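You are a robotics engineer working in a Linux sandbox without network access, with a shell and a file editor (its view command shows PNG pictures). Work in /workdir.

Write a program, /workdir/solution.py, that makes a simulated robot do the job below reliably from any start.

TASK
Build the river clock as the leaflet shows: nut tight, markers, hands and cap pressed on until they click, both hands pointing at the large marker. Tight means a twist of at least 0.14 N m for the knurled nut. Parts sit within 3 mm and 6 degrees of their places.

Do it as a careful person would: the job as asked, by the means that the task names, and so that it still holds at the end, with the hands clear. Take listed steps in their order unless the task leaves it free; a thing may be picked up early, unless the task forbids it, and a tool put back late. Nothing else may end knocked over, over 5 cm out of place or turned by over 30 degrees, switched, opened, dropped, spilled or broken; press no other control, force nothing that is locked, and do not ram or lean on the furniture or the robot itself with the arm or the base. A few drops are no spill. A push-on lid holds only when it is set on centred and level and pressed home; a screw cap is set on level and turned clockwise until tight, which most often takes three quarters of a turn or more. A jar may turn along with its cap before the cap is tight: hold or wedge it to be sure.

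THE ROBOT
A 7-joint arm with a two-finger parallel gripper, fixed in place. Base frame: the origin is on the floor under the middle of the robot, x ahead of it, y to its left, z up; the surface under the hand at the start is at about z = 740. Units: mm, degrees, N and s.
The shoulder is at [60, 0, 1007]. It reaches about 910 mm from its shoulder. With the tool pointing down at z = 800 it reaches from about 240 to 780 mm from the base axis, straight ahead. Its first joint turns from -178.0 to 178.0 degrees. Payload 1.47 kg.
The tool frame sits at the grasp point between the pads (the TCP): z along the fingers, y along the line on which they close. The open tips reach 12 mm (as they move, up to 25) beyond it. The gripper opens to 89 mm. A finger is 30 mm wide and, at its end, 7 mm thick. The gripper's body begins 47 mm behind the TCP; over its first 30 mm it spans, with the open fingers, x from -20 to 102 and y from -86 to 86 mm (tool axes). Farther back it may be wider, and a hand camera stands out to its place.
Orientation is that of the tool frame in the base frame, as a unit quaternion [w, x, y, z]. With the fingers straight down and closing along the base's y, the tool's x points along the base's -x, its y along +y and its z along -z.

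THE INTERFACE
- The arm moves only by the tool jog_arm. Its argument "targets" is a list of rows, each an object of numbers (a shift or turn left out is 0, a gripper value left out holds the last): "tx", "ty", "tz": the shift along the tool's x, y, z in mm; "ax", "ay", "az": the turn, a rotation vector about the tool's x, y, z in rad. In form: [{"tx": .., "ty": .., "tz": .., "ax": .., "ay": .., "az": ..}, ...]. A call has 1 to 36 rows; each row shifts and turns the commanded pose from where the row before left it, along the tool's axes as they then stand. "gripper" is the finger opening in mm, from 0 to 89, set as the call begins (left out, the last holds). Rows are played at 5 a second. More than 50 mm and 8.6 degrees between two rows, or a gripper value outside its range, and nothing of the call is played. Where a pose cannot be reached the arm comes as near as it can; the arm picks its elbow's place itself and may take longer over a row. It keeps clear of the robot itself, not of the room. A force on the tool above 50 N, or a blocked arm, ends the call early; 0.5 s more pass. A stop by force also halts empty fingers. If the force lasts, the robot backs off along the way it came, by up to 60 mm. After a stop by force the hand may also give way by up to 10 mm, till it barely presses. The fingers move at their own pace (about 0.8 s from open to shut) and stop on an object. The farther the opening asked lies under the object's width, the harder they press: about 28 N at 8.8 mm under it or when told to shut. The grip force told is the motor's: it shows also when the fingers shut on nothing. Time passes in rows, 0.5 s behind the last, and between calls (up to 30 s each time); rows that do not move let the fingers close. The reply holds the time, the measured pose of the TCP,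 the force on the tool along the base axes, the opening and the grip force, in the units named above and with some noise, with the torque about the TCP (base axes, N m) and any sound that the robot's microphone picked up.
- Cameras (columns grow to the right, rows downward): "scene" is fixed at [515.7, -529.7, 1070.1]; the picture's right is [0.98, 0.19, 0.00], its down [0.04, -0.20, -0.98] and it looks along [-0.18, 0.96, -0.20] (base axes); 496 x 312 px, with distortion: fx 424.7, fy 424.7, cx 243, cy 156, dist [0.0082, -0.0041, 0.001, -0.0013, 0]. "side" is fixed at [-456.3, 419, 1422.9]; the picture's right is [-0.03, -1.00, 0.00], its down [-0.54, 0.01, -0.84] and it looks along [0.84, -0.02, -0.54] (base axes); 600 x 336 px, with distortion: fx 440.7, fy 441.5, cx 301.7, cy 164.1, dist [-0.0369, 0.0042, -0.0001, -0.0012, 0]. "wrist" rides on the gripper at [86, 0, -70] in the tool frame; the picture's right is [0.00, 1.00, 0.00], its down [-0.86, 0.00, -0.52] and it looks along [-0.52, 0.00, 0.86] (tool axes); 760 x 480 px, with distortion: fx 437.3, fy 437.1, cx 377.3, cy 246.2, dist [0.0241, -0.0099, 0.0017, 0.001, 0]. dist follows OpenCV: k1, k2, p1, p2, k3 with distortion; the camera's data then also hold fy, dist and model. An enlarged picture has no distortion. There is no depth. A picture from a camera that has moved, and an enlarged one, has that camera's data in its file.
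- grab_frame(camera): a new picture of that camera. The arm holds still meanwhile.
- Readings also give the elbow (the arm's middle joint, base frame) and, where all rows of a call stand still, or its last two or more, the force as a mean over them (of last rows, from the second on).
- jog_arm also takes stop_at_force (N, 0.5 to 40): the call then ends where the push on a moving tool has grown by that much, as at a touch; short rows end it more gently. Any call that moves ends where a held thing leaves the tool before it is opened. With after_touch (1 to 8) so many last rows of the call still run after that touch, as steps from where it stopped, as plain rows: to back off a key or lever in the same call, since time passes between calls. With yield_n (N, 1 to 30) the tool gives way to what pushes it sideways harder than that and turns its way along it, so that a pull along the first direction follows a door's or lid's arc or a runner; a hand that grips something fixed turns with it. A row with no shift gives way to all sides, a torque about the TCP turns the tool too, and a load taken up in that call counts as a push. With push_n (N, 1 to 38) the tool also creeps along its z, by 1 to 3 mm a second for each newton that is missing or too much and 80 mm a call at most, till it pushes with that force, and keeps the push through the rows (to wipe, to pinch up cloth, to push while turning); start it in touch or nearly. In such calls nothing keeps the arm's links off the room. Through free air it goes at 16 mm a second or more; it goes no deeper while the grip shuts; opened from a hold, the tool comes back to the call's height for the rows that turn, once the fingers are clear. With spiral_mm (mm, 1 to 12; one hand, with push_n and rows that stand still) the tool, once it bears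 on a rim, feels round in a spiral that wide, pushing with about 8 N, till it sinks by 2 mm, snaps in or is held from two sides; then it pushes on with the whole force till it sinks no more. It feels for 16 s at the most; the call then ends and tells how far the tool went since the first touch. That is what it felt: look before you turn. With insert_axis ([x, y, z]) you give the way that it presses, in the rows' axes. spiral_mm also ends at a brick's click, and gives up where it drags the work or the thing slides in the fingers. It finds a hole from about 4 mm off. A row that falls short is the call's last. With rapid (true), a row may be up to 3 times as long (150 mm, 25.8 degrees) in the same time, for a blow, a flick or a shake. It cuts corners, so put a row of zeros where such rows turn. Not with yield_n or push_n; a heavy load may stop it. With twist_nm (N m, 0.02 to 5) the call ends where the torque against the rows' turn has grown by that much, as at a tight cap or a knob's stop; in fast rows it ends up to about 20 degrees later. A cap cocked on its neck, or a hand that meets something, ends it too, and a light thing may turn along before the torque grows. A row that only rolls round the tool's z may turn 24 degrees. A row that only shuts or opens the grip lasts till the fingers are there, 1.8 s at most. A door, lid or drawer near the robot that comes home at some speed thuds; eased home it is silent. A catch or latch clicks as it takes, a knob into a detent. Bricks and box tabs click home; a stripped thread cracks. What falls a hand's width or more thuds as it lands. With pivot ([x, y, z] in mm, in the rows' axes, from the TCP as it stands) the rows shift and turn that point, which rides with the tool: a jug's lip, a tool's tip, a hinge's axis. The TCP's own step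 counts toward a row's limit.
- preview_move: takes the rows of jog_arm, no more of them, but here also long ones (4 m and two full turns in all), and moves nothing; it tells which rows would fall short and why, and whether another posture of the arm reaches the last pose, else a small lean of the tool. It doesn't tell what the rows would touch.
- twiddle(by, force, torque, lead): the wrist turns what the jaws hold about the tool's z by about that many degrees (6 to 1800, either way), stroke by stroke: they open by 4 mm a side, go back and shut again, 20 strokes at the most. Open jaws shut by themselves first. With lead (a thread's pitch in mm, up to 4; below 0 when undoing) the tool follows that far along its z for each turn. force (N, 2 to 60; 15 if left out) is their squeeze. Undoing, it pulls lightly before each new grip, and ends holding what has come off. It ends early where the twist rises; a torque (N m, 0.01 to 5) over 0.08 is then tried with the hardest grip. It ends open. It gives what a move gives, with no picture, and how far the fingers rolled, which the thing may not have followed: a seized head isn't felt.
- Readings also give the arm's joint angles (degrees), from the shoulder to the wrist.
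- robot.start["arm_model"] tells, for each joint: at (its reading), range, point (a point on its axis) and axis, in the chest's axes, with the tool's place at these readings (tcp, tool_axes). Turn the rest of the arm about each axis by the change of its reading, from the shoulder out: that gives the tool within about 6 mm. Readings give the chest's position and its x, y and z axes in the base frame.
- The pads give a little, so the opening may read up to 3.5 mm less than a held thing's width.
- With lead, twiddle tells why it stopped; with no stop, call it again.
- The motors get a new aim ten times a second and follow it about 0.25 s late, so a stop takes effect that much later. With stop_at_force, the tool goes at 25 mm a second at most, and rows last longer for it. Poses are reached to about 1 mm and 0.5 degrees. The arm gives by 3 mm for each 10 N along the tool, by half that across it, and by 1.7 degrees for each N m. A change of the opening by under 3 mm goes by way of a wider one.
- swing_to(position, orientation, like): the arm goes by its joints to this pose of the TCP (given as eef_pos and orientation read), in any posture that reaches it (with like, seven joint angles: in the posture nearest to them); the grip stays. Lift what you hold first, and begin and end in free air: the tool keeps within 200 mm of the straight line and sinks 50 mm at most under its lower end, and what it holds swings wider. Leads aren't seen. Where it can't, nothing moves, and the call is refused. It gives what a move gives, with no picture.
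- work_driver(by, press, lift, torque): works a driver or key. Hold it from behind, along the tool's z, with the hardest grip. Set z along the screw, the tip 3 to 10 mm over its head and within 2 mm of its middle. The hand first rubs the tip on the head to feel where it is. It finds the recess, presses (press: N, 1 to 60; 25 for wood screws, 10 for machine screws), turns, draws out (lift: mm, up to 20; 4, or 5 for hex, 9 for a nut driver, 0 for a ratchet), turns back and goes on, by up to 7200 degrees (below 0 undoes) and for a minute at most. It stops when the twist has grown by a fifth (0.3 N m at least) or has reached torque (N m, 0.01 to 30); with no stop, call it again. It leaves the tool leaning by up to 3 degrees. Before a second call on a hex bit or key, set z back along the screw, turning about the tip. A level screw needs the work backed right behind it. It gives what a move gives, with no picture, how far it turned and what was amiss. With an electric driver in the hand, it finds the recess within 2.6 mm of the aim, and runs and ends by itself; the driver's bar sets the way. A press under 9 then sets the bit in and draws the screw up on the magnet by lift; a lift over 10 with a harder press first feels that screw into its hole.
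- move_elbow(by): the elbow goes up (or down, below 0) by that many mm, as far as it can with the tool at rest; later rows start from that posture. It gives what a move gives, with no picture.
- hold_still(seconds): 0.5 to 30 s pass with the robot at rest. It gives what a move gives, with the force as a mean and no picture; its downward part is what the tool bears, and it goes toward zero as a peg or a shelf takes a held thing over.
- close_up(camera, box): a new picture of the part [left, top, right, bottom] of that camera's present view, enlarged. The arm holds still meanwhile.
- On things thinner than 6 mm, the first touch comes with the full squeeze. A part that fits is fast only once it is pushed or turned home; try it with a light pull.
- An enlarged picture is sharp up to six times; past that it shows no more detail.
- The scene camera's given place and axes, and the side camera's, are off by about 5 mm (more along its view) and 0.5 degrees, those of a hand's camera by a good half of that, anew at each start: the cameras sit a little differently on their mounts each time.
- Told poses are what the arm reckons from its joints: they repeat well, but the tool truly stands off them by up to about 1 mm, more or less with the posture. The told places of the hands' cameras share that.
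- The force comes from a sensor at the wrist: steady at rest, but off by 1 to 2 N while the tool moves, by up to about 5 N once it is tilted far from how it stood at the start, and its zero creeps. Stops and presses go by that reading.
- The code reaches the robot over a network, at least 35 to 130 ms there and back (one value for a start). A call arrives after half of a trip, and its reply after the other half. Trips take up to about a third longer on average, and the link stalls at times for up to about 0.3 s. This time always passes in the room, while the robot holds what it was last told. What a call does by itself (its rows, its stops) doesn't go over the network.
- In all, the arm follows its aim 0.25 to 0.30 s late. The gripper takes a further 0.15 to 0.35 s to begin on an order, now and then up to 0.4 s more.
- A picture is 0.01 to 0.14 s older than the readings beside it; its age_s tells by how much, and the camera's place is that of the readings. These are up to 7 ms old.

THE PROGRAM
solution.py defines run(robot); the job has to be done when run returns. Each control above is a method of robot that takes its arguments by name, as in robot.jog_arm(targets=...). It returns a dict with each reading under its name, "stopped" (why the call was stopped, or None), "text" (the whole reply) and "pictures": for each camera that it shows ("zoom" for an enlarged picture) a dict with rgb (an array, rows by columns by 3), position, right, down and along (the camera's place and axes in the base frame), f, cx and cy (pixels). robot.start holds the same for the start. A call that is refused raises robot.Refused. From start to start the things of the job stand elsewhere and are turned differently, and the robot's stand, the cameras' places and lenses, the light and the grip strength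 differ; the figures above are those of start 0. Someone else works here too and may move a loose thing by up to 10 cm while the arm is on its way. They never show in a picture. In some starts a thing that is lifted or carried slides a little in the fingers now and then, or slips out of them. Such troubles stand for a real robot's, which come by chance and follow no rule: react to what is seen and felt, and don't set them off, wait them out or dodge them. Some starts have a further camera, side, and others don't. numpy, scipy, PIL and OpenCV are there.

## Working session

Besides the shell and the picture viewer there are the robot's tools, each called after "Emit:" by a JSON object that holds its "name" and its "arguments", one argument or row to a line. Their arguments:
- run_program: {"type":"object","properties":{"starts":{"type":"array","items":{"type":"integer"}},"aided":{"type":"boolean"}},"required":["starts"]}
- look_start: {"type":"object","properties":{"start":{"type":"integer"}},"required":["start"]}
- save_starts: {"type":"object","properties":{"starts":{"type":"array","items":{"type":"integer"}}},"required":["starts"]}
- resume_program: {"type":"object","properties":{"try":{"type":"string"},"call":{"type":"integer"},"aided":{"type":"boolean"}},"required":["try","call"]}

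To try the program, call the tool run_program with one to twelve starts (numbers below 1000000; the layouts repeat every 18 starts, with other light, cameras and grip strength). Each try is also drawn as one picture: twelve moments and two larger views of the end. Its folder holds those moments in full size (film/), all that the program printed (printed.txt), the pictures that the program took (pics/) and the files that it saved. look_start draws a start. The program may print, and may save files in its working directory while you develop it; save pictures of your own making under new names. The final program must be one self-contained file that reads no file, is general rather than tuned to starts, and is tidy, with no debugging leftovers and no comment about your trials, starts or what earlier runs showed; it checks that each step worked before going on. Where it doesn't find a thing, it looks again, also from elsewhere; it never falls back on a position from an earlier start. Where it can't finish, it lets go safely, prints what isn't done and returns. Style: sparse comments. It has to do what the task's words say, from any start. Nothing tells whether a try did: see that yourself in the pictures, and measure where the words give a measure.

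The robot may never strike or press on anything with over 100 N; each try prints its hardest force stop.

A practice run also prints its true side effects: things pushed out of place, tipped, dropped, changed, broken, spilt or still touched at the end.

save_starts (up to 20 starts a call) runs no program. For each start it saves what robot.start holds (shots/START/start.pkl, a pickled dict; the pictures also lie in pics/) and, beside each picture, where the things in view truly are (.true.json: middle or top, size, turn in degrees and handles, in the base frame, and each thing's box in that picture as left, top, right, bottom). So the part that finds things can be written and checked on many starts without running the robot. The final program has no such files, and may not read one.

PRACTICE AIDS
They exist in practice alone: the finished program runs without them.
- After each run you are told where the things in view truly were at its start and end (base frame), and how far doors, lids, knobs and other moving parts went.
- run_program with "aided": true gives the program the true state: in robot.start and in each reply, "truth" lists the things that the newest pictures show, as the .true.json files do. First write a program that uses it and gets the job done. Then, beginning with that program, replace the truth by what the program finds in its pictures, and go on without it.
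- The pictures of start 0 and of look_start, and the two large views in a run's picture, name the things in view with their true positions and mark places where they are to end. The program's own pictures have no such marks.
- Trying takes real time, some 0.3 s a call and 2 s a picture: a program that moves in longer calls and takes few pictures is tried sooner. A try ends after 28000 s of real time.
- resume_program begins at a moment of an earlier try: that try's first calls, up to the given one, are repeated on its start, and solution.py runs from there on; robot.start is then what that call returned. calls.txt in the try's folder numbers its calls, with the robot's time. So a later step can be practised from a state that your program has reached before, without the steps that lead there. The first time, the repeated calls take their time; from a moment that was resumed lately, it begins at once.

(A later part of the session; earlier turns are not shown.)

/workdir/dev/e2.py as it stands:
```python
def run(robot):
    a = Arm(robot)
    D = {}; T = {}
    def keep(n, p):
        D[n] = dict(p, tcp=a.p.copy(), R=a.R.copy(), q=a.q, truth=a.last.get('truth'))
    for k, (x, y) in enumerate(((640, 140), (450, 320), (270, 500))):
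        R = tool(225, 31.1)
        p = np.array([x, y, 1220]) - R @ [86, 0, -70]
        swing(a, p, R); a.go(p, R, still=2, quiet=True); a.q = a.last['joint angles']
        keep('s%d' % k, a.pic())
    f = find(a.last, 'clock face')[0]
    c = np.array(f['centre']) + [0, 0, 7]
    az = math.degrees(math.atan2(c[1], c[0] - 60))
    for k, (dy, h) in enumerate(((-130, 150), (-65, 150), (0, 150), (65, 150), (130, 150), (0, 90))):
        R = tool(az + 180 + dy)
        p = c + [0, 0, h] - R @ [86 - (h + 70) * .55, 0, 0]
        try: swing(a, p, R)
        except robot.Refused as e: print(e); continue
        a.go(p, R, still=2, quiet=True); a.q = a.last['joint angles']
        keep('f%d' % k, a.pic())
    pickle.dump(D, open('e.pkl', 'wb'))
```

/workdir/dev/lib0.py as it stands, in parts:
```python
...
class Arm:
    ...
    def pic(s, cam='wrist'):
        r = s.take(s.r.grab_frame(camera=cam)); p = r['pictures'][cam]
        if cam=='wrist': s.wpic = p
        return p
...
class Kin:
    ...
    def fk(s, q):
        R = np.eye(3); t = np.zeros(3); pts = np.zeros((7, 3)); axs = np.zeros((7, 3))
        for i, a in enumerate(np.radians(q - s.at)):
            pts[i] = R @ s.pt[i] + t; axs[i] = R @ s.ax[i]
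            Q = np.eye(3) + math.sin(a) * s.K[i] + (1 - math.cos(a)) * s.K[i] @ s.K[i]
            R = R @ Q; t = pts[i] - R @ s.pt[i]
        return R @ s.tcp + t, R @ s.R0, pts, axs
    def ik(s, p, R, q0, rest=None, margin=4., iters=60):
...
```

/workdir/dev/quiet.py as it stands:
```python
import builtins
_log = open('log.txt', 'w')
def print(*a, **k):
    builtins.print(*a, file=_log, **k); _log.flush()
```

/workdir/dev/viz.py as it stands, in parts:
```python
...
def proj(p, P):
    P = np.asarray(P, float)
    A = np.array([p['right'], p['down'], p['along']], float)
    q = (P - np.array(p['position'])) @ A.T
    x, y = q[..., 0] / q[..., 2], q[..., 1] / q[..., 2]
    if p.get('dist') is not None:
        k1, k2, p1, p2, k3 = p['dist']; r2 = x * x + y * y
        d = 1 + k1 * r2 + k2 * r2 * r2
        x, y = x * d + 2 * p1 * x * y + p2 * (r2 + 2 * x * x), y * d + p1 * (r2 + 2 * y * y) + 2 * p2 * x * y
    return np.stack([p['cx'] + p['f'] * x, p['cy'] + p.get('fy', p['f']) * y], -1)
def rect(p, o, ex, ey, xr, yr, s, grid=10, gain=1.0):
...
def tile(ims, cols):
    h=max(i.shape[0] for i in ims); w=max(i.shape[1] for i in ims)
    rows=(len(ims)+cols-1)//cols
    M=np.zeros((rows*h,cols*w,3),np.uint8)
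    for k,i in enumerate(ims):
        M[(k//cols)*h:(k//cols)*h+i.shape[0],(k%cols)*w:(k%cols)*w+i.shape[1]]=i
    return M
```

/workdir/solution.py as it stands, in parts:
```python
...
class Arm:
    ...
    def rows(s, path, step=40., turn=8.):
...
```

```bash
cd /workdir/dev; cat > data.py <<'EOF'
import pickle,glob,json
def survey(s):
    f=glob.glob(f'/workdir/runs/00[78]_start{s}/e.pkl')[0]
    return pickle.load(open(f,'rb'))
def truth(s):
    d={}
    for f in glob.glob(f'/workdir/shots/{s}/pics/*.true.json'):
        for t in json.load(open(f))['things']: d[(t['name'],tuple(t['centre']))]=t
    for v in survey(s).values():
        for t in v['truth']: d[(t['name'],tuple(t['centre']))]=t
    return list(d.values())
EOF
python3 - <<'EOF'
from viz import *
from data import *
ims=[]
J={}
for s in range(18):
    D=survey(s)
    best=None
    for k in ('s0','s1','s2'):
        p=D[k]; im=p['rgb'].astype(float)+8
        m=((im[...,0]>2.1*im[...,1])&(im[...,2]>.68*im[...,1])&(im[...,0]>50)).astype(np.uint8)
        n,lab,st,c=cv2.connectedComponentsWithStats(cv2.morphologyEx(m,cv2.MORPH_OPEN,np.ones((3,3))))
        if n<2: continue
        i=1+np.argmax(st[1:,4]); 
        sc=st[i,4]-abs(c[i][0]-380)*3
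        if st[i,4]>400 and (best is None or sc>best[0]): best=(sc,p,np.argwhere(lab==i)[:,::-1])
    _,p,uv=best
    d=((uv[:,:1]-p['cx'])*p['right']+(uv[:,1:]-p['cy'])*p['down'])/p['f']+p['along']
    P=p['position']+d*((772-p['position'][2])/d[:,2:])
    c=P.mean(0); ex=np.linalg.svd(P-c,full_matrices=False)[2][0]; ex*=np.sign(ex[0]); ey=np.cross([0,0,1],ex)
    o=c+82*ey; o[2]=750
    J[s]=(o,np.degrees(np.arctan2(ex[1],ex[0])))
    T={t['name']:t for t in truth(s)}
    f=T['clock face']; fc=np.array(f['centre'])-5.5*np.array([-np.sin(np.radians(f['yaw'])),np.cos(np.radians(f['yaw'])),0])
    print(s,o.round(),J[s][1].round(1),'face rel',((fc-o)@ex).round(),((fc-o)@ey).round(),round(f['yaw']-J[s][1]),'robot rel',((-o)@ex).round(),((-o)@ey).round(), 'leaf', [((np.array(T['leaflet']['centre'])-o)@e).round() for e in (ex,ey)],round(T['leaflet']['yaw']-J[s][1]), T['leaflet']['size'],T['drying rest']['size'])
    a=rect(D['s2'],o,ex,-ey,(-420,180),(-170,230),.6,0)
    cv2.putText(a,str(s),(5,25),0,.8,(0,255,255),2); ims.append(a)
cv2.imwrite('../m1.png',tile(ims,4))
pickle.dump(J,open('jigs.pkl','wb'))
EOF
```

```text
0 [373. 492. 750.] -44.8 face rel -196.0 -5.0 21 robot rel 82.0 -612.0 leaf [np.float64(40.0), np.float64(239.0)] 6 [420.0, 193.0, 265.0] [96.0, 120.0, 24.0]
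1 [376. 359. 750.] -43.4 face rel -239.0 -41.0 4 robot rel -27.0 -519.0 leaf [np.float64(51.0), np.float64(245.0)] 1 [420.0, 193.0, 265.0] [96.0, 120.0, 24.0]
2 [483. 319. 750.] -45.2 face rel -207.0 4.0 0 robot rel -114.0 -568.0 leaf [np.float64(14.0), np.float64(248.0)] -1 [420.0, 193.0, 265.0] [96.0, 120.0, 24.0]
3 [476. 400. 750.] -45.6 face rel -207.0 12.0 40 robot rel -47.0 -619.0 leaf [np.float64(5.0), np.float64(249.0)] 1 [420.0, 193.0, 265.0] [96.0, 120.0, 24.0]
4 [550. 385. 750.] -47.4 face rel -167.0 6.0 18 robot rel -89.0 -666.0 leaf [np.float64(9.0), np.float64(261.0)] 0 [420.0, 193.0, 265.0] [96.0, 120.0, 24.0]
5 [360. 438. 750.] -41.5 face rel -224.0 -44.0 -30 robot rel 20.0 -567.0 leaf [np.float64(83.0), np.float64(210.0)] -4 [420.0, 193.0, 265.0] [96.0, 120.0, 24.0]
6 [376. 355. 750.] -42.3 face rel -259.0 11.0 -13 robot rel -39.0 -515.0 leaf [np.float64(117.0), np.float64(217.0)] -9 [420.0, 193.0, 265.0] [96.0, 120.0, 24.0]
7 [471. 327. 750.] -40.2 face rel -183.0 -114.0 15 robot rel -149.0 -554.0 leaf [np.float64(-29.0), np.float64(259.0)] -6 [420.0, 193.0, 265.0] [96.0, 120.0, 24.0]
8 [335. 393. 750.] -40.6 face rel -257.0 -30.0 -13 robot rel 2.0 -517.0 leaf [np.float64(17.0), np.float64(261.0)] -5 [420.0, 193.0, 265.0] [96.0, 120.0, 24.0]
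9 [372. 357. 750.] -43.1 face rel -181.0 -33.0 -4 robot rel -27.0 -515.0 leaf [np.float64(84.0), np.float64(243.0)] -4 [420.0, 193.0, 265.0] [96.0, 120.0, 24.0]
10 [510. 360. 750.] -45.7 face rel -262.0 22.0 -14 robot rel -99.0 -617.0 leaf [np.float64(12.0), np.float64(252.0)] -1 [420.0, 193.0, 265.0] [96.0, 120.0, 24.0]
11 [413. 385. 750.] -45.0 face rel -173.0 -21.0 18 robot rel -20.0 -564.0 leaf [np.float64(-31.0), np.float64(221.0)] 5 [420.0, 193.0, 265.0] [96.0, 120.0, 24.0]
12 [451. 351. 750.] -44.9 face rel -178.0 -131.0 22 robot rel -71.0 -567.0 leaf [np.float64(9.0), np.float64(234.0)] 7 [420.0, 193.0, 265.0] [96.0, 120.0, 24.0]
13 [447. 419. 750.] -45.5 face rel -253.0 -61.0 35 robot rel -15.0 -613.0 leaf [np.float64(-23.0), np.float64(228.0)] -1 [420.0, 193.0, 265.0] [96.0, 120.0, 24.0]Traceback (most recent call last):
  File "<stdin>", line 16, in <module>
TypeError: cannot unpack non-iterable NoneType object
```

View /workdir/m1.png

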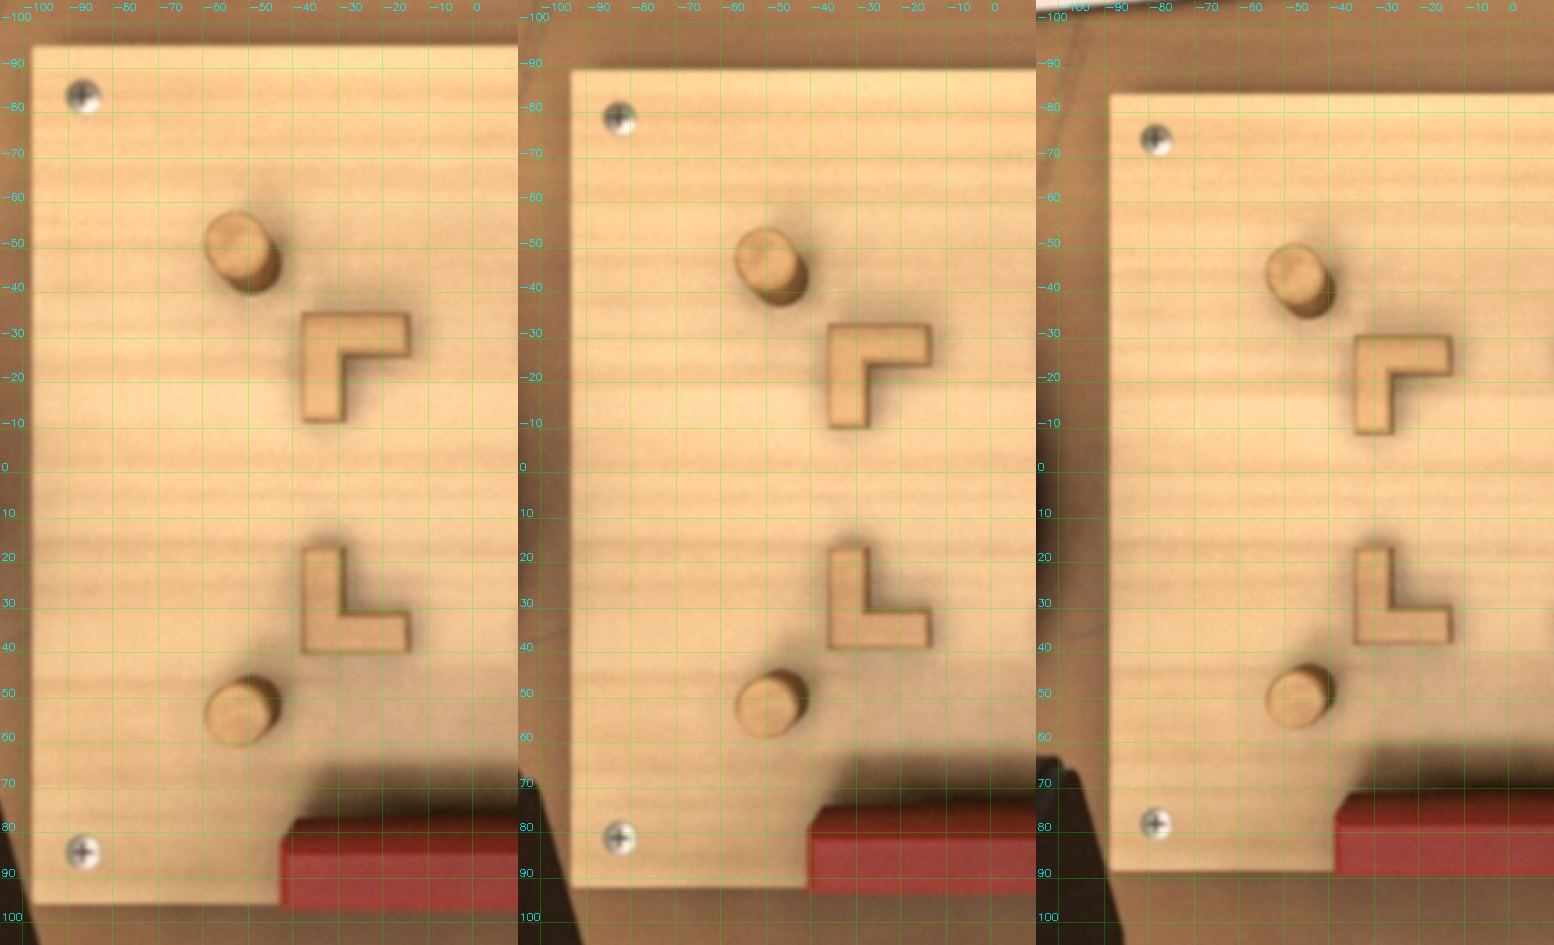

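```bash
cd /workdir
cd dev; cat > v_core.py <<'EOF'
import math

import cv2
import numpy as np
from scipy import ndimage
from scipy.optimize import least_squares
from scipy.spatial.transform import Rotation

UP = np.array([0., 0., 1.])
TABLE = 740.

def rot(axis, deg):
    return Rotation.from_rotvec(np.asarray(axis, float) * math.radians(deg)).as_matrix()

def rot_z(deg):
    return rot(UP, deg)

def heading(deg):
    return np.array([math.cos(math.radians(deg)), math.sin(math.radians(deg)), 0.])

def bearing(v):
    return math.degrees(math.atan2(v[1], v[0]))

def wrap(deg, period=360.):
    return (deg + period / 2) % period - period / 2

def unit(v):
    return v / np.linalg.norm(v, axis=-1, keepdims=True)

class View:
    def __init__(self, pic, mount=np.zeros(6)):
        self.rgb = np.ascontiguousarray(pic['rgb'], np.float32)
        self.told = (np.array(pic['position'], float),
                     Rotation.from_matrix(np.array([pic['right'], pic['down'], pic['along']], float).T).as_matrix())
        self.f = np.array([pic['f'], pic.get('fy', pic['f'])], float)
        self.c = np.array([pic['cx'], pic['cy']], float)
        self.dist = np.array(pic.get('dist', [0] * 5), float)
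        self.size = np.array(self.rgb.shape[1::-1])
        self.correct(mount)

    def correct(self, mount):
        pos, axes = self.told
        self.pos = pos + axes @ mount[:3]
        self.axes = axes @ Rotation.from_rotvec(np.radians(mount[3:])).as_matrix()

    def project(self, points):
        q = (np.asarray(points) - self.pos) @ self.axes
        depth = np.maximum(q[..., 2], 1.)
        x, y = np.clip(q[..., 0] / depth, -1.6, 1.6), np.clip(q[..., 1] / depth, -1.6, 1.6)
        k1, k2, p1, p2, k3 = self.dist
        r2 = x * x + y * y
        gain = 1 + r2 * (k1 + r2 * (k2 + r2 * k3))
        return self.c + self.f * np.stack([x * gain + 2 * p1 * x * y + p2 * (r2 + 2 * x * x),
                                           y * gain + 2 * p2 * x * y + p1 * (r2 + 2 * y * y)], -1)

    def on_plane(self, pixels, z):
        n = ((np.asarray(pixels, float) - self.c) / self.f).reshape(-1, 1, 2)
        n = cv2.undistortPoints(n, np.eye(3), self.dist).reshape(-1, 2)
        rays = np.c_[n, np.ones(len(n))] @ self.axes.T
        return (self.pos + rays * (z - self.pos[2]) / rays[:, 2:]).reshape(np.shape(pixels)[:-1] + (3,))

    def scale(self, point):
        return self.f[0] / max((point - self.pos) @ self.axes[:, 2], 1.)

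    def inside(self, pixels, margin=0.):
        return np.all((pixels >= margin) & (pixels <= self.size - 1 - margin), axis=-1)

    def sample(self, pixels, image=None):
        pixels = np.asarray(pixels, np.float32)
        return cv2.remap(self.rgb if image is None else image, pixels[..., 0], pixels[..., 1], cv2.INTER_LINEAR, borderMode=cv2.BORDER_REPLICATE)
EOF
cat > t_cal.py <<'EOF'
from v_core import *
from data import *
DOTS=np.array([62*heading(a) for a in (30,60,120,150,210,240,300,330)])
def spot(v,P):
    g=np.arange(-5,5.01,.25); X,Y=np.meshgrid(g,g)
    for it in range(3):
        uv=v.project(P+np.stack([X,Y,0*X],-1))
        if not v.inside(uv).all(): return None
        im=v.sample(uv)[...,0]
        r=np.hypot(X,Y)
        if it==0:
            b=cv2.GaussianBlur(im,(0,0),6); i=np.unravel_index(np.argmax(b),b.shape); P=P+[X[i],Y[i],0]; continue
        hi=np.median(im[r<1.3]); lo=np.median(im[(r>3.7)&(r<5)])
        if hi<1.25*lo or hi<60: return None
        w=np.clip(((im-lo)/(hi-lo)-.3)/.4,0,1)*(r<4)
        P=P+[(w*X).sum()/w.sum(),(w*Y).sum()/w.sum(),0]
    if not 14<w.sum()/16<27: return None
    return v.project(P)
np.set_printoptions(precision=2,suppress=True,linewidth=200)
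for s in range(18):
    D=survey(s); f=[t for t in truth(s) if t['name']=='clock face'][0]
    c=np.array(f['centre'])-5.5*heading(f['yaw']+90)+[0,0,7]
    obs=[]
    for k in D:
        if k[0]!='f': continue
        v=View(D[k]); M=c+DOTS@rot_z(f['yaw']).T
        o=[(i,spot(v,P)) for i,P in enumerate(M)]; o=[x for x in o if x[1] is not None]
        obs.append((v,[x[0] for x in o],np.array([x[1] for x in o])))
    def res(x):
        out=[]
        for v,i,uv in obs:
            v.correct(x[:6]); out.append((v.project(x[6:9]+DOTS[i]@rot_z(x[9]).T)-uv).ravel())
        return np.concatenate(out+[x[:3]/30,x[3:6]/3])
    r=least_squares(res,np.r_[np.zeros(6),c,f['yaw']],loss='soft_l1',f_scale=.3)
    per=[]
    for v,i,uv in obs:
        v.correct(r.x[:6])
        q=least_squares(lambda y:(v.project(y[:3]+DOTS[i]@rot_z(y[3]).T)-uv).ravel(),r.x[6:])
        per.append(np.r_[q.x-r.x[6:],np.sqrt(np.mean(q.fun**2))])
    per=np.array(per)
    print(s,[len(o[1]) for o in obs],'mount',r.x[:6],'err',r.x[6:9]-c,'rms %.2f'%np.sqrt(np.mean(r.fun**2)),'perview sd',per[:,:4].std(0),'rms',per[:,4].mean().round(2))
EOF
python3 t_cal.py
```

```text
0 [8, 7, 8, 8, 8, 8] mount [ 0.35 -2.59  3.54  0.31  0.12  0.15] err [-0.8   0.36 -2.77] rms 0.18 perview sd [0.09 0.1  0.16 0.03] rms 0.07
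1 [8, 8, 8, 8, 8, 8] mount [-0.19  5.65 -6.98 -0.35  0.    0.35] err [0.08 1.31 9.54] rms 0.26 perview sd [0.13 0.08 0.27 0.04] rms 0.07
2 [8, 8, 8, 8, 8, 8] mount [ -0.92   6.74 -12.72  -0.09   0.15   0.22] err [-0.74  0.36  8.59] rms 0.23 perview sd [0.12 0.15 0.15 0.01] rms 0.05
3 [8, 8, 8, 8, 8, 8] mount [ 1.39  1.89 -0.71 -0.37  0.01 -0.1 ] err [1.02 0.06 2.95] rms 0.14 perview sd [0.07 0.09 0.17 0.03] rms 0.06
4 [8, 8, 8, 8, 8, 8] mount [-0.33  2.02 -1.33 -0.19  0.17 -0.04] err [ 0.63 -1.14  6.27] rms 0.15 perview sd [0.08 0.09 0.06 0.01] rms 0.05
5 [8, 8, 8, 8, 8, 8] mount [ 1.08 -5.73  7.83  0.15  0.32 -0.27] err [ -0.23   0.23 -12.62] rms 0.17 perview sd [0.11 0.12 0.31 0.02] rms 0.05
6 [8, 8, 8, 8, 8, 8] mount [ 0.18 -2.99 -1.58 -0.43  0.33 -0.01] err [ 0.17 -0.12 -3.8 ] rms 0.13 perview sd [0.08 0.06 0.11 0.01] rms 0.06
7 [8, 8, 8, 8, 8, 8] mount [ 0.1   0.79 -0.14  0.06 -0.18  0.1 ] err [-0.68  0.56  2.19] rms 0.19 perview sd [0.08 0.15 0.12 0.01] rms 0.04
8 [8, 8, 8, 8, 8, 8] mount [-3.21  0.71  3.05 -0.02 -0.   -0.11] err [-0.85 -1.13 -1.8 ] rms 0.18 perview sd [0.08 0.1  0.23 0.04] rms 0.1
9 [8, 8, 8, 8, 8, 8] mount [ 2.12 -7.18  3.35 -0.07  0.1  -0.11] err [ 0.35  0.59 -9.76] rms 0.21 perview sd [0.08 0.13 0.17 0.03] rms 0.05
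10 [8, 8, 8, 8, 8, 8] mount [ -2.23 -18.51  21.39  -0.2    0.25  -0.11] err [ -0.44  -0.81 -35.1 ] rms 0.21 perview sd [0.09 0.07 0.23 0.03] rms 0.09
11 [8, 8, 8, 8, 8, 8] mount [-0.07 -4.81 12.85  0.14 -0.08 -0.25] err [  0.18  -0.15 -10.  ] rms 0.16 perview sd [0.07 0.08 0.13 0.01] rms 0.05
12 [8, 8, 8, 8, 8, 8] mount [-0.68 -1.82  4.69  0.08  0.01  0.1 ] err [-0.57 -0.33 -8.26] rms 0.18 perview sd [0.1  0.07 0.21 0.02] rms 0.06
13 [8, 8, 8, 8, 8, 8] mount [-0.95 -1.25 -1.54 -0.13  0.24 -0.16] err [ 0.17 -0.39  2.63] rms 0.21 perview sd [0.15 0.06 0.07 0.01] rms 0.04
14 [8, 8, 8, 8, 8, 8] mount [ 0.01  3.19 -3.02 -0.21  0.37 -0.37] err [-0.85  0.35  1.36] rms 0.13 perview sd [0.07 0.06 0.06 0.02] rms 0.06
15 [8, 8, 8, 8, 8, 8] mount [ 0.91 -8.41 11.38 -0.03 -0.01  0.07] err [ -0.59  -0.01 -11.17] rms 0.20 perview sd [0.12 0.08 0.16 0.02] rms 0.06
16 [8, 8] mount [-0.38 -1.65 -0.99 -0.18  0.09  0.07] err [-1.  -0.5 -5.1] rms 0.05 perview sd [0.01 0.03 0.1  0.02] rms 0.04
17 [8, 8, 8, 8, 8, 8] mount [-1.58  1.28 -8.56  0.19  0.18 -0.25] err [ 1.25 -0.86  6.55] rms 0.16 perview sd [0.06 0.08 0.16 0.02] rms 0.06
```

```bash
cd /workdir
cd dev; cat > t_ik.py <<'EOF'
from lib0 import *
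from v_core import heading, UP
from data import *
st=pickle.load(open('../shots/0/start.pkl','rb')); K=Kin(st)
np.set_printoptions(precision=0,suppress=True,linewidth=200)
def side(h,tilt,s):
    z=heading(h)*math.cos(math.radians(tilt))-UP*math.sin(math.radians(tilt))
    x=s*np.cross(UP,heading(h)); return np.array([x,np.cross(z,x),z]).T
rng=np.random.default_rng(0)
for name,(jx,jy) in (('near',(372,357)),('far',(550,385)),('mid',(378,491))):
  for az in (180,205,235,270):
    for tilt,zz in ((0,802),(28,780)):
        o=np.array([jx,jy,zz]); R=side(az-45+180,tilt,1); p=o+heading(az-45)*95
        sols=[]
        for t in range(25):
            q0=np.array([math.degrees(math.atan2(p[1],p[0]-60)),20,0,100,0,50,0])+rng.normal(size=7)*[40,30,50,30,120,40,100]
            q,e=K.ik(p,R,np.clip(q0,K.lim[:,0]+5,K.lim[:,1]-5))
            if e<1:
                pts=K.fk(q)[2]; sols.append((pts[5,2]-zz+.1*pts[3,2]-.15*abs(q[2]),q,pts[5],pts[3]))
        sols.sort(key=lambda x:-x[0])
        print(name,az,tilt,len(sols),*(sols[0][1:] if sols else []))
EOF
python3 t_ik.py
```

```text
near 180 0 13 [ 79.  67.  12.  72. -64. 121.  60.] [103. 572. 868.] [ 107.  286. 1072.]
near 180 28 18 [ 71.  49.  13.  90. -53.  94.  62.] [148. 531. 955.] [ 132.  245. 1159.]
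near 205 0 22 [ 98.  48.  -6. 111. -66.  94.  69.] [ 41. 448. 873.] [  31.  251. 1164.]
near 205 28 19 [ 77.  32.   9. 121. -67.  75.  64.] [ 97. 422. 956.] [  98.  198. 1226.]
near 235 0 23 [ 90.  35.   5. 144. -97.  92.  88.] [ 36. 295. 878.] [  57.  210. 1218.]
near 235 28 20 [  79.   16.    3.  150. -100.   59.   74.] [101. 288. 960.] [  83.  130. 1274.]
near 270 0 14 [  46.   34.    9.  171. -171.  115.   89.] [131. 114. 878.] [ 199.  154. 1220.]
near 270 28 5 [  52.    5.    2.  168. -171.   55.   89.] [177. 160. 963.] [ 108.   64. 1294.]
far 180 0 19 [ 69.  84.   5.  42. -79. 112.  39.] [267. 585. 850.] [164. 278. 987.]
far 180 28 18 [ 63.  63.   5.  65. -59.  90.  44.] [307. 550. 942.] [ 185.  257. 1091.]
far 205 0 17 [ 62.  55.  11.  99. -95.  98.  62.] [217. 469. 869.] [ 175.  243. 1135.]
far 205 28 14 [ 59.  41.   7. 105. -81.  67.  53.] [267. 439. 950.] [ 174.  203. 1192.]
far 235 0 20 [  65.   38.   -1.  133. -125.   84.   83.] [215. 317. 878.] [ 154.  202. 1204.]
far 235 28 17 [  63.   27.   -9.  131. -122.   45.   71.] [279. 312. 959.] [ 148.  156. 1245.]
far 270 0 13 [ 24.  34.   5. 145. 163.  89.  87.] [311. 141. 878.] [ 248.   89. 1220.]
far 270 28 13 [ 32.  22.   2. 138. 166.  43.  95.] [349. 193. 963.] [ 194.   86. 1259.]
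mid 180 0 0
mid 180 28 0
mid 205 0 20 [ 93.  66.  -2.  75. -71. 103.  53.] [ 41. 565. 862.] [  46.  288. 1079.]
mid 205 28 18 [ 79.  51.  10.  88. -65.  84.  52.] [ 94. 544. 949.] [  99.  257. 1151.]
mid 235 0 24 [ 90.  44.   3. 120. -99.  89.  74.] [ 45. 411. 875.] [  59.  241. 1182.]
mid 235 28 15 [ 82.  31.   2. 124. -93.  59.  61.] [107. 406. 955.] [  86.  192. 1233.]
mid 270 0 19 [  67.   33.    5.  151. -154.   94.   89.] [137. 248. 878.] [ 135.  189. 1224.]
mid 270 28 16 [  63.   18.    3.  145. -154.   47.   81.] [190. 286. 962.] [ 123.  128. 1268.]
```

```bash
cd /workdir
cd dev; cat > p_arm.py <<'EOF'


def upright(yaw, lean=0.):
    """Tool pointing down with its camera toward yaw; lean swings the fingers toward that side."""
    return rot_z(yaw) @ np.diag([1., -1., -1.]) @ rot([0, 1, 0], lean)


def sideways(yaw, dip, side):
    """Tool pointing along yaw, dipped, closing up and down; camera on its left (side 1) or right."""
    z = heading(yaw) * math.cos(math.radians(dip)) - UP * math.sin(math.radians(dip))
    x = side * heading(yaw + 90)
    return np.array([x, np.cross(z, x), z]).T


def tip_reach(width):
    return math.sqrt(55. ** 2 - (width / 2 - 9) ** 2) - 30.


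class Kinematics:
    def __init__(self, start):
        model = start['arm_model']
        chest, origin = np.array(start['chest axes'], float).T, np.array(start['chest position'], float)
        self.zero, self.limits = np.array(model['at'], float), np.array(model['range'], float)
        self.points = np.array(model['point']) @ chest.T + origin
        self.axes = unit(np.array(model['axis']) @ chest.T)
        self.tcp = chest @ model['tcp'] + origin
        self.tool = Rotation.from_matrix(chest @ np.array(model['tool_axes']).T).as_matrix()
        self.cross = [np.cross(np.eye(3), a) for a in self.axes]
        self.shoulder = self.points[1]

    def forward(self, joints):
        turn, shift, points, axes = np.eye(3), np.zeros(3), np.zeros((7, 3)), np.zeros((7, 3))
        for i, a in enumerate(np.radians(joints - self.zero)):
            points[i], axes[i], k = turn @ self.points[i] + shift, turn @ self.axes[i], self.cross[i]
            turn = turn @ (np.eye(3) + math.sin(a) * k + (1 - math.cos(a)) * k @ k)
            shift = points[i] - turn @ self.points[i]
        return turn @ self.tcp + shift, turn @ self.tool, points, axes

    def solve(self, pos, axes, seed):
        """Joint angles near the seed with the elbow up, or None."""
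        joints = np.array(seed, float)
        for step in range(45):
            p, r, points, directions = self.forward(joints)
            error = np.r_[(pos - p) / 300, Rotation.from_matrix(axes @ r.T).as_rotvec()]
            if step > 8 and np.abs(error).max() < 1e-3:
                return joints
            jac = np.vstack([np.cross(directions, p - points).T / 300, directions.T])
            inverse = jac.T @ np.linalg.inv(jac @ jac.T + 1e-4 * np.eye(6))
            change = inverse @ error
            if step < 12:
                change -= (np.eye(7) - inverse @ jac)[2] * math.radians(joints[2]) * .7
            change *= min(1., .4 / max(np.abs(change).max(), 1e-9))
            joints = np.clip(joints + np.degrees(change), self.limits[:, 0] + 6, self.limits[:, 1] - 6)
        return None

    def azimuth(self, pos):
        return bearing(pos - self.shoulder)

    def posture(self, pos, axes):
        azimuth = self.azimuth(pos - 200 * axes[:, 2])
        if axes[2, 2] < -.62:
            return self.solve(pos, axes, [azimuth, 10, 0, 100, 0, 60, wrap(azimuth - bearing(axes[:, 0]))])
        across = wrap(bearing(axes[:, 2]) - azimuth)
        side = np.sign(np.cross(axes[:, 2], axes[:, 0])[2])
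        return self.solve(pos, axes, [azimuth, 30, 0, 130, math.copysign(180 - abs(across), across), 75, 80 * side])


class Arm:
    def __init__(self, robot):
        self.robot, self.kin = robot, Kinematics(robot.start)
        self.mount = np.zeros(6)
        self.heard = ''
        self.read(robot.start)
        self.aim = self.pos, self.axes
        self.lens = View(robot.start['pictures']['wrist'])
        self.lens_place = self.axes.T @ (self.lens.pos - self.pos), self.axes.T @ self.lens.axes

    def read(self, reply):
        w, x, y, z = reply['orientation']
        self.pos, self.axes = np.array(reply['eef_pos'], float), Rotation.from_quat([x, y, z, w]).as_matrix()
        self.force = np.array(reply.get('mean force', reply['wrist_force']), float)
        self.torque = np.array(reply['torque'], float)
        self.width, self.joints = reply['grip_width'], np.array(reply['joint angles'], float)
        self.reply = reply
        trace(self)

    def jog(self, poses, step=40., turn=8., rest=0, **options):
        """Straight lines through the poses; False if the arm stopped or fell short."""
        rows, (p, r) = [], self.aim
        for pos, axes in poses:
            spin = Rotation.from_matrix(r.T @ axes).as_rotvec()
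            n = max(1, math.ceil(max(np.linalg.norm(pos - p) / step, np.degrees(np.linalg.norm(spin)) / turn)))
            for _ in range(n):
                rows.append(dict(zip(('tx', 'ty', 'tz', 'ax', 'ay', 'az'), map(float, np.r_[r.T @ (pos - p), spin] / n))))
                r = r @ Rotation.from_rotvec(spin / n).as_matrix()
            p = pos
        rows += [{'tx': 0.}] * rest
        self.aim = np.array(p, float), r
        for first in range(0, len(rows), 36):
            self.read(self.robot.jog_arm(targets=rows[first:first + 36], **options))
            if self.reply['stopped'] or 'out of reach' in self.reply['text']:
                self.aim = self.pos, self.axes
                return False
        return True

    def move(self, pos, axes=None, **options):
        return self.jog([(np.array(pos, float), self.aim[1] if axes is None else axes)], **options)

    def shift(self, offset, **options):
        return self.move(self.aim[0] + offset, **options)

    def settle(self, pos, axes=None, **options):
        """Move in free air and take out what the arm is left off by."""
        axes = self.aim[1] if axes is None else axes
        if not self.move(pos, axes, rest=2, **options):
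            return False
        for _ in range(3):
            askew = np.degrees(Rotation.from_matrix(self.axes @ axes.T).magnitude())
            if np.linalg.norm(self.pos - pos) < .2 and askew < .25:
                break
            self.aim = self.pos, self.axes
            self.move(pos, axes, rest=2)
        return True

    def grip(self, width, rest=1):
        self.jog([], rest=rest, gripper=float(np.clip(width, 0, 89)))
        return self.width

    def swing(self, pos, axes):
        joints = self.kin.posture(pos, axes)
        if joints is None:
            return False
        x, y, z, w = Rotation.from_matrix(axes).as_quat()
        try:
            self.read(self.robot.swing_to(position=[float(v) for v in pos], orientation=[float(v) for v in (w, x, y, z)],
                                          like=[float(v) for v in joints]))
        except self.robot.Refused:
            return False
        self.aim = self.pos, self.axes
        return not self.reply['stopped']

    def look(self):
        return View(self.robot.grab_frame(camera='wrist')['pictures']['wrist'], self.mount)

    def close_up(self, point, half):
        """Enlarged picture that holds a ball of that radius round the point."""
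        lens = self.lens
        lens.told = self.pos + self.axes @ self.lens_place[0], self.axes @ self.lens_place[1]
        lens.correct(self.mount)
        span = np.minimum(np.array([lens.size[0] / lens.size[1], 1.]) * half * lens.scale(point), lens.size / 2)
        centre = np.clip(lens.project(point), span, lens.size - span)
        box = [int(round(v)) for v in np.r_[centre - span, centre + span]]
        return View(self.robot.close_up(camera='wrist', box=box)['pictures']['zoom'], self.mount)
EOF
cat > p_dbg.py <<'EOF'
import builtins, pickle, sys
_log = open('log.txt', 'w')
_STD = ('time','eef_pos','orientation','wrist_force','torque','grip_width','grip_force','joint angles','elbow','chest position','chest axes','mean force',"joints allow a turn about the tool's z of")
np.set_printoptions(precision=2, suppress=True, linewidth=200)
def log(*a):
    builtins.print(*a, file=_log); _log.flush()
def trace(a):
    r = a.reply
    fr = sys._getframe(2); names = []
    while fr and len(names) < 4 and fr.f_code.co_name not in ('run', '<module>'):
        if fr.f_code.co_name not in ('jog',): names.append(fr.f_code.co_name)
        fr = fr.f_back
    d = (a.pos - a.aim[0]).round(1) if hasattr(a, 'aim') else ''
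    log(' ', getattr(a.robot, '_n', ''), '%.1f' % r['time'], '<'.join(names), a.pos, d, 'F', a.force.round(1), 'T', a.torque, 'w', r['grip_width'], r['grip_force'], 'j', a.joints.round().astype(int), r['stopped'] or '', *[l for l in r['text'].split('\n') if l.split(':')[0] not in _STD])
KEEP = {}
def keep(name, view, **more):
    KEEP[name] = dict(pic=dict(rgb=view.rgb.astype(np.uint8), position=view.told[0], right=view.told[1][:, 0], down=view.told[1][:, 1], along=view.told[1][:, 2], f=view.f[0], fy=view.f[1], cx=view.c[0], cy=view.c[1], dist=view.dist), **more)
    pickle.dump(KEEP, open('keep.pkl', 'wb'))
def true(robot, name):
    t = robot.start['truth'] + robot.grab_frame(camera='scene').get('truth', [])
    return [x for x in t if x['name'] == name]
def spy(robot, P, half, cam='scene'):
    v = View(robot.start['pictures'][cam]) if cam in robot.start['pictures'] else View(robot.grab_frame(camera=cam)['pictures'][cam])
    u = v.project(np.array(P, float)); h = half * v.scale(np.array(P, float)); w = h * v.size[0] / v.size[1]
    return View(robot.close_up(camera=cam, box=[int(max(0, u[0] - w)), int(max(0, u[1] - h)), int(min(v.size[0], u[0] + w)), int(min(v.size[1], u[1] + h))])['pictures']['zoom'])
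EOF
cat > p_cal0.py <<'EOF'
DOTS=np.array([62*heading(a) for a in (30,60,120,150,210,240,300,330)])
def spot(v,P):
    g=np.arange(-5,5.01,.25); X,Y=np.meshgrid(g,g)
    for it in range(3):
        uv=v.project(P+np.stack([X,Y,0*X],-1))
        if not v.inside(uv).all(): return None
        im=v.sample(uv)[...,0]
        r=np.hypot(X,Y)
        if it==0:
            b=cv2.GaussianBlur(im,(0,0),6); i=np.unravel_index(np.argmax(b),b.shape); P=P+[X[i],Y[i],0]; continue
        hi=np.median(im[r<1.3]); lo=np.median(im[(r>3.7)&(r<5)])
        if hi<1.25*lo or hi<60: return None
        w=np.clip(((im-lo)/(hi-lo)-.3)/.4,0,1)*(r<4)
        P=P+[(w*X).sum()/w.sum(),(w*Y).sum()/w.sum(),0]
    if not 14<w.sum()/16<27: return None
    return v.project(P)
def calibrate0(arm):
    f = true(arm.robot, 'clock face')[0]
    c = np.array(f['centre'])-5.5*heading(f['yaw']+90)+[0,0,7]
    az = arm.kin.azimuth(c); obs = []
    for dy, h in ((-130, 130), (0, 100), (130, 130)):
        R = upright(az + dy); p = c + [0, 0, h] - R @ [86 - (h + 70) * .55, 0, 0]
        arm.swing(p, R); arm.move(p, R, rest=2)
        v = arm.look(); M=c+DOTS@rot_z(f['yaw']).T
        o=[(i,spot(v,P)) for i,P in enumerate(M)]; o=[x for x in o if x[1] is not None]
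        obs.append((v,[x[0] for x in o],np.array([x[1] for x in o])))
    def res(x):
        out=[]
        for v,i,uv in obs:
            v.correct(x[:6]); out.append((v.project(x[6:9]+DOTS[i]@rot_z(x[9]).T)-uv).ravel())
        return np.concatenate(out+[x[:3]/30,x[3:6]/3,[x[8]-778]])
    r=least_squares(res,np.r_[np.zeros(6),c,f['yaw']],loss='soft_l1',f_scale=.3)
    arm.mount = r.x[:6]; log('cal', r.x, np.sqrt(np.mean(r.fun**2)))
    return r.x[6:9], r.x[9]
EOF
cat > e3.py <<'EOF'
def run(robot):
    arm = Arm(robot)
    c, yaw = calibrate0(arm)
    J = np.array([378., 491.4, 752]); az = arm.kin.azimuth(J)
    for k, (dy, h) in enumerate(((0, 170), (-90, 170), (90, 170))):
        R = upright(az + dy); p = J + [0, 0, h] - R @ [86 - (h + 70) * .55, 0, 0]
        arm.swing(p, R); arm.settle(p, R)
        keep('jig%d' % k, arm.look(), mount=arm.mount)
    R = upright(az); arm.grip(20)
    arm.settle(J + [0, 0, 80], R); keep('fingers', arm.close_up(arm.pos - [0,0,25], 25), mount=arm.mount, pos=arm.pos, axes=arm.axes)
    for step in (1., 2., 5.):
        arm.settle(J + [0, 0, 35], R)
        arm.shift([0, 0, -15], step=step, stop_at_force=3.)
        arm.jog([], rest=3)
        arm.shift([0, 0, .5], rest=3)
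        arm.shift([0, 0, .5], rest=3)
        arm.shift([0, 0, 8], rest=3)
    arm.settle(J + [0, 0, 35], R)
    for d in (.2, .2, .2, -.2, -.2, -.2, .5, -.5):
        arm.shift([d, 0, 0], rest=2)
    arm.shift([0, 0, 130])
    arm.grip(89)
    m = true(robot, 'clock movement')[0]; M = np.array(m['centre'], float); M[2] = 740
    for k, dy in enumerate((0, 45)):
        R = upright(m['yaw'] + dy); arm.settle(M + [0, 0, 130], R)
        keep('mov%d' % k, arm.close_up(M + [0,0,25], 55), mount=arm.mount)
EOF
cat v_core.py p_dbg.py p_arm.py p_cal0.py e3.py > ../solution.py
```

```text
(no output)
```

Emit:
{"name": "run_program", "arguments": {
  "starts": [0],
  "aided": true
}}

```text
start 0: the program ran to its end; ended at 123 s after 86 calls; force stops 0; side effects: none; picture: runs/009_start0/film.png
truly, at the start (base frame, mm): clock movement middle [204.0, 421.0, 774.0], turned 88.0 degrees; clock face middle [233.0, 632.0, 771.0], turned -24.0 degrees; washer middle [609.0, 173.0, 767.0], turned -123.0 degrees; large hour marker middle [436.0, 348.0, 748.0], turned -147.0 degrees; small hour marker middle [392.0, 399.0, 760.0], turned 54.0 degrees; small hour marker middle [397.0, 321.0, 748.0], turned -147.0 degrees; small hour marker middle [421.0, 153.0, 748.0], turned 34.0 degrees; knurled nut middle [520.0, 394.0, 744.0], turned -71.0 degrees; hour hand middle [666.0, 359.0, 744.0], turned 59.0 degrees; minute hand middle [587.0, 334.0, 744.0], turned -46.0 degrees; center cap middle [541.0, 357.0, 745.0], turned -52.0 degrees; drilled block middle [541.0, 217.0, 753.0], turned -33.0 degrees
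truly, at the end (base frame, mm): clock movement middle [204.0, 421.0, 774.0], turned 88.0 degrees; clock face middle [233.0, 632.0, 771.0], turned -24.0 degrees; washer middle [609.0, 173.0, 767.0], turned -123.0 degrees; large hour marker middle [436.0, 348.0, 748.0], turned -147.0 degrees; small hour marker middle [392.0, 399.0, 760.0], turned 54.0 degrees; small hour marker middle [397.0, 321.0, 748.0], turned -147.0 degrees; small hour marker middle [421.0, 153.0, 748.0], turned 34.0 degrees; knurled nut middle [520.0, 394.0, 744.0], turned -71.0 degrees; hour hand middle [666.0, 359.0, 744.0], turned 59.0 degrees; minute hand middle [587.0, 334.0, 744.0], turned -46.0 degrees; center cap middle [541.0, 357.0, 745.0], turned -52.0 degrees; drying rest middle [231.0, 627.0, 752.0], turned -36.0 degrees; drilled block middle [541.0, 217.0, 753.0], turned -33.0 degrees; leaflet middle [570.0, 634.0, 873.0], turned -39.0 degrees
```

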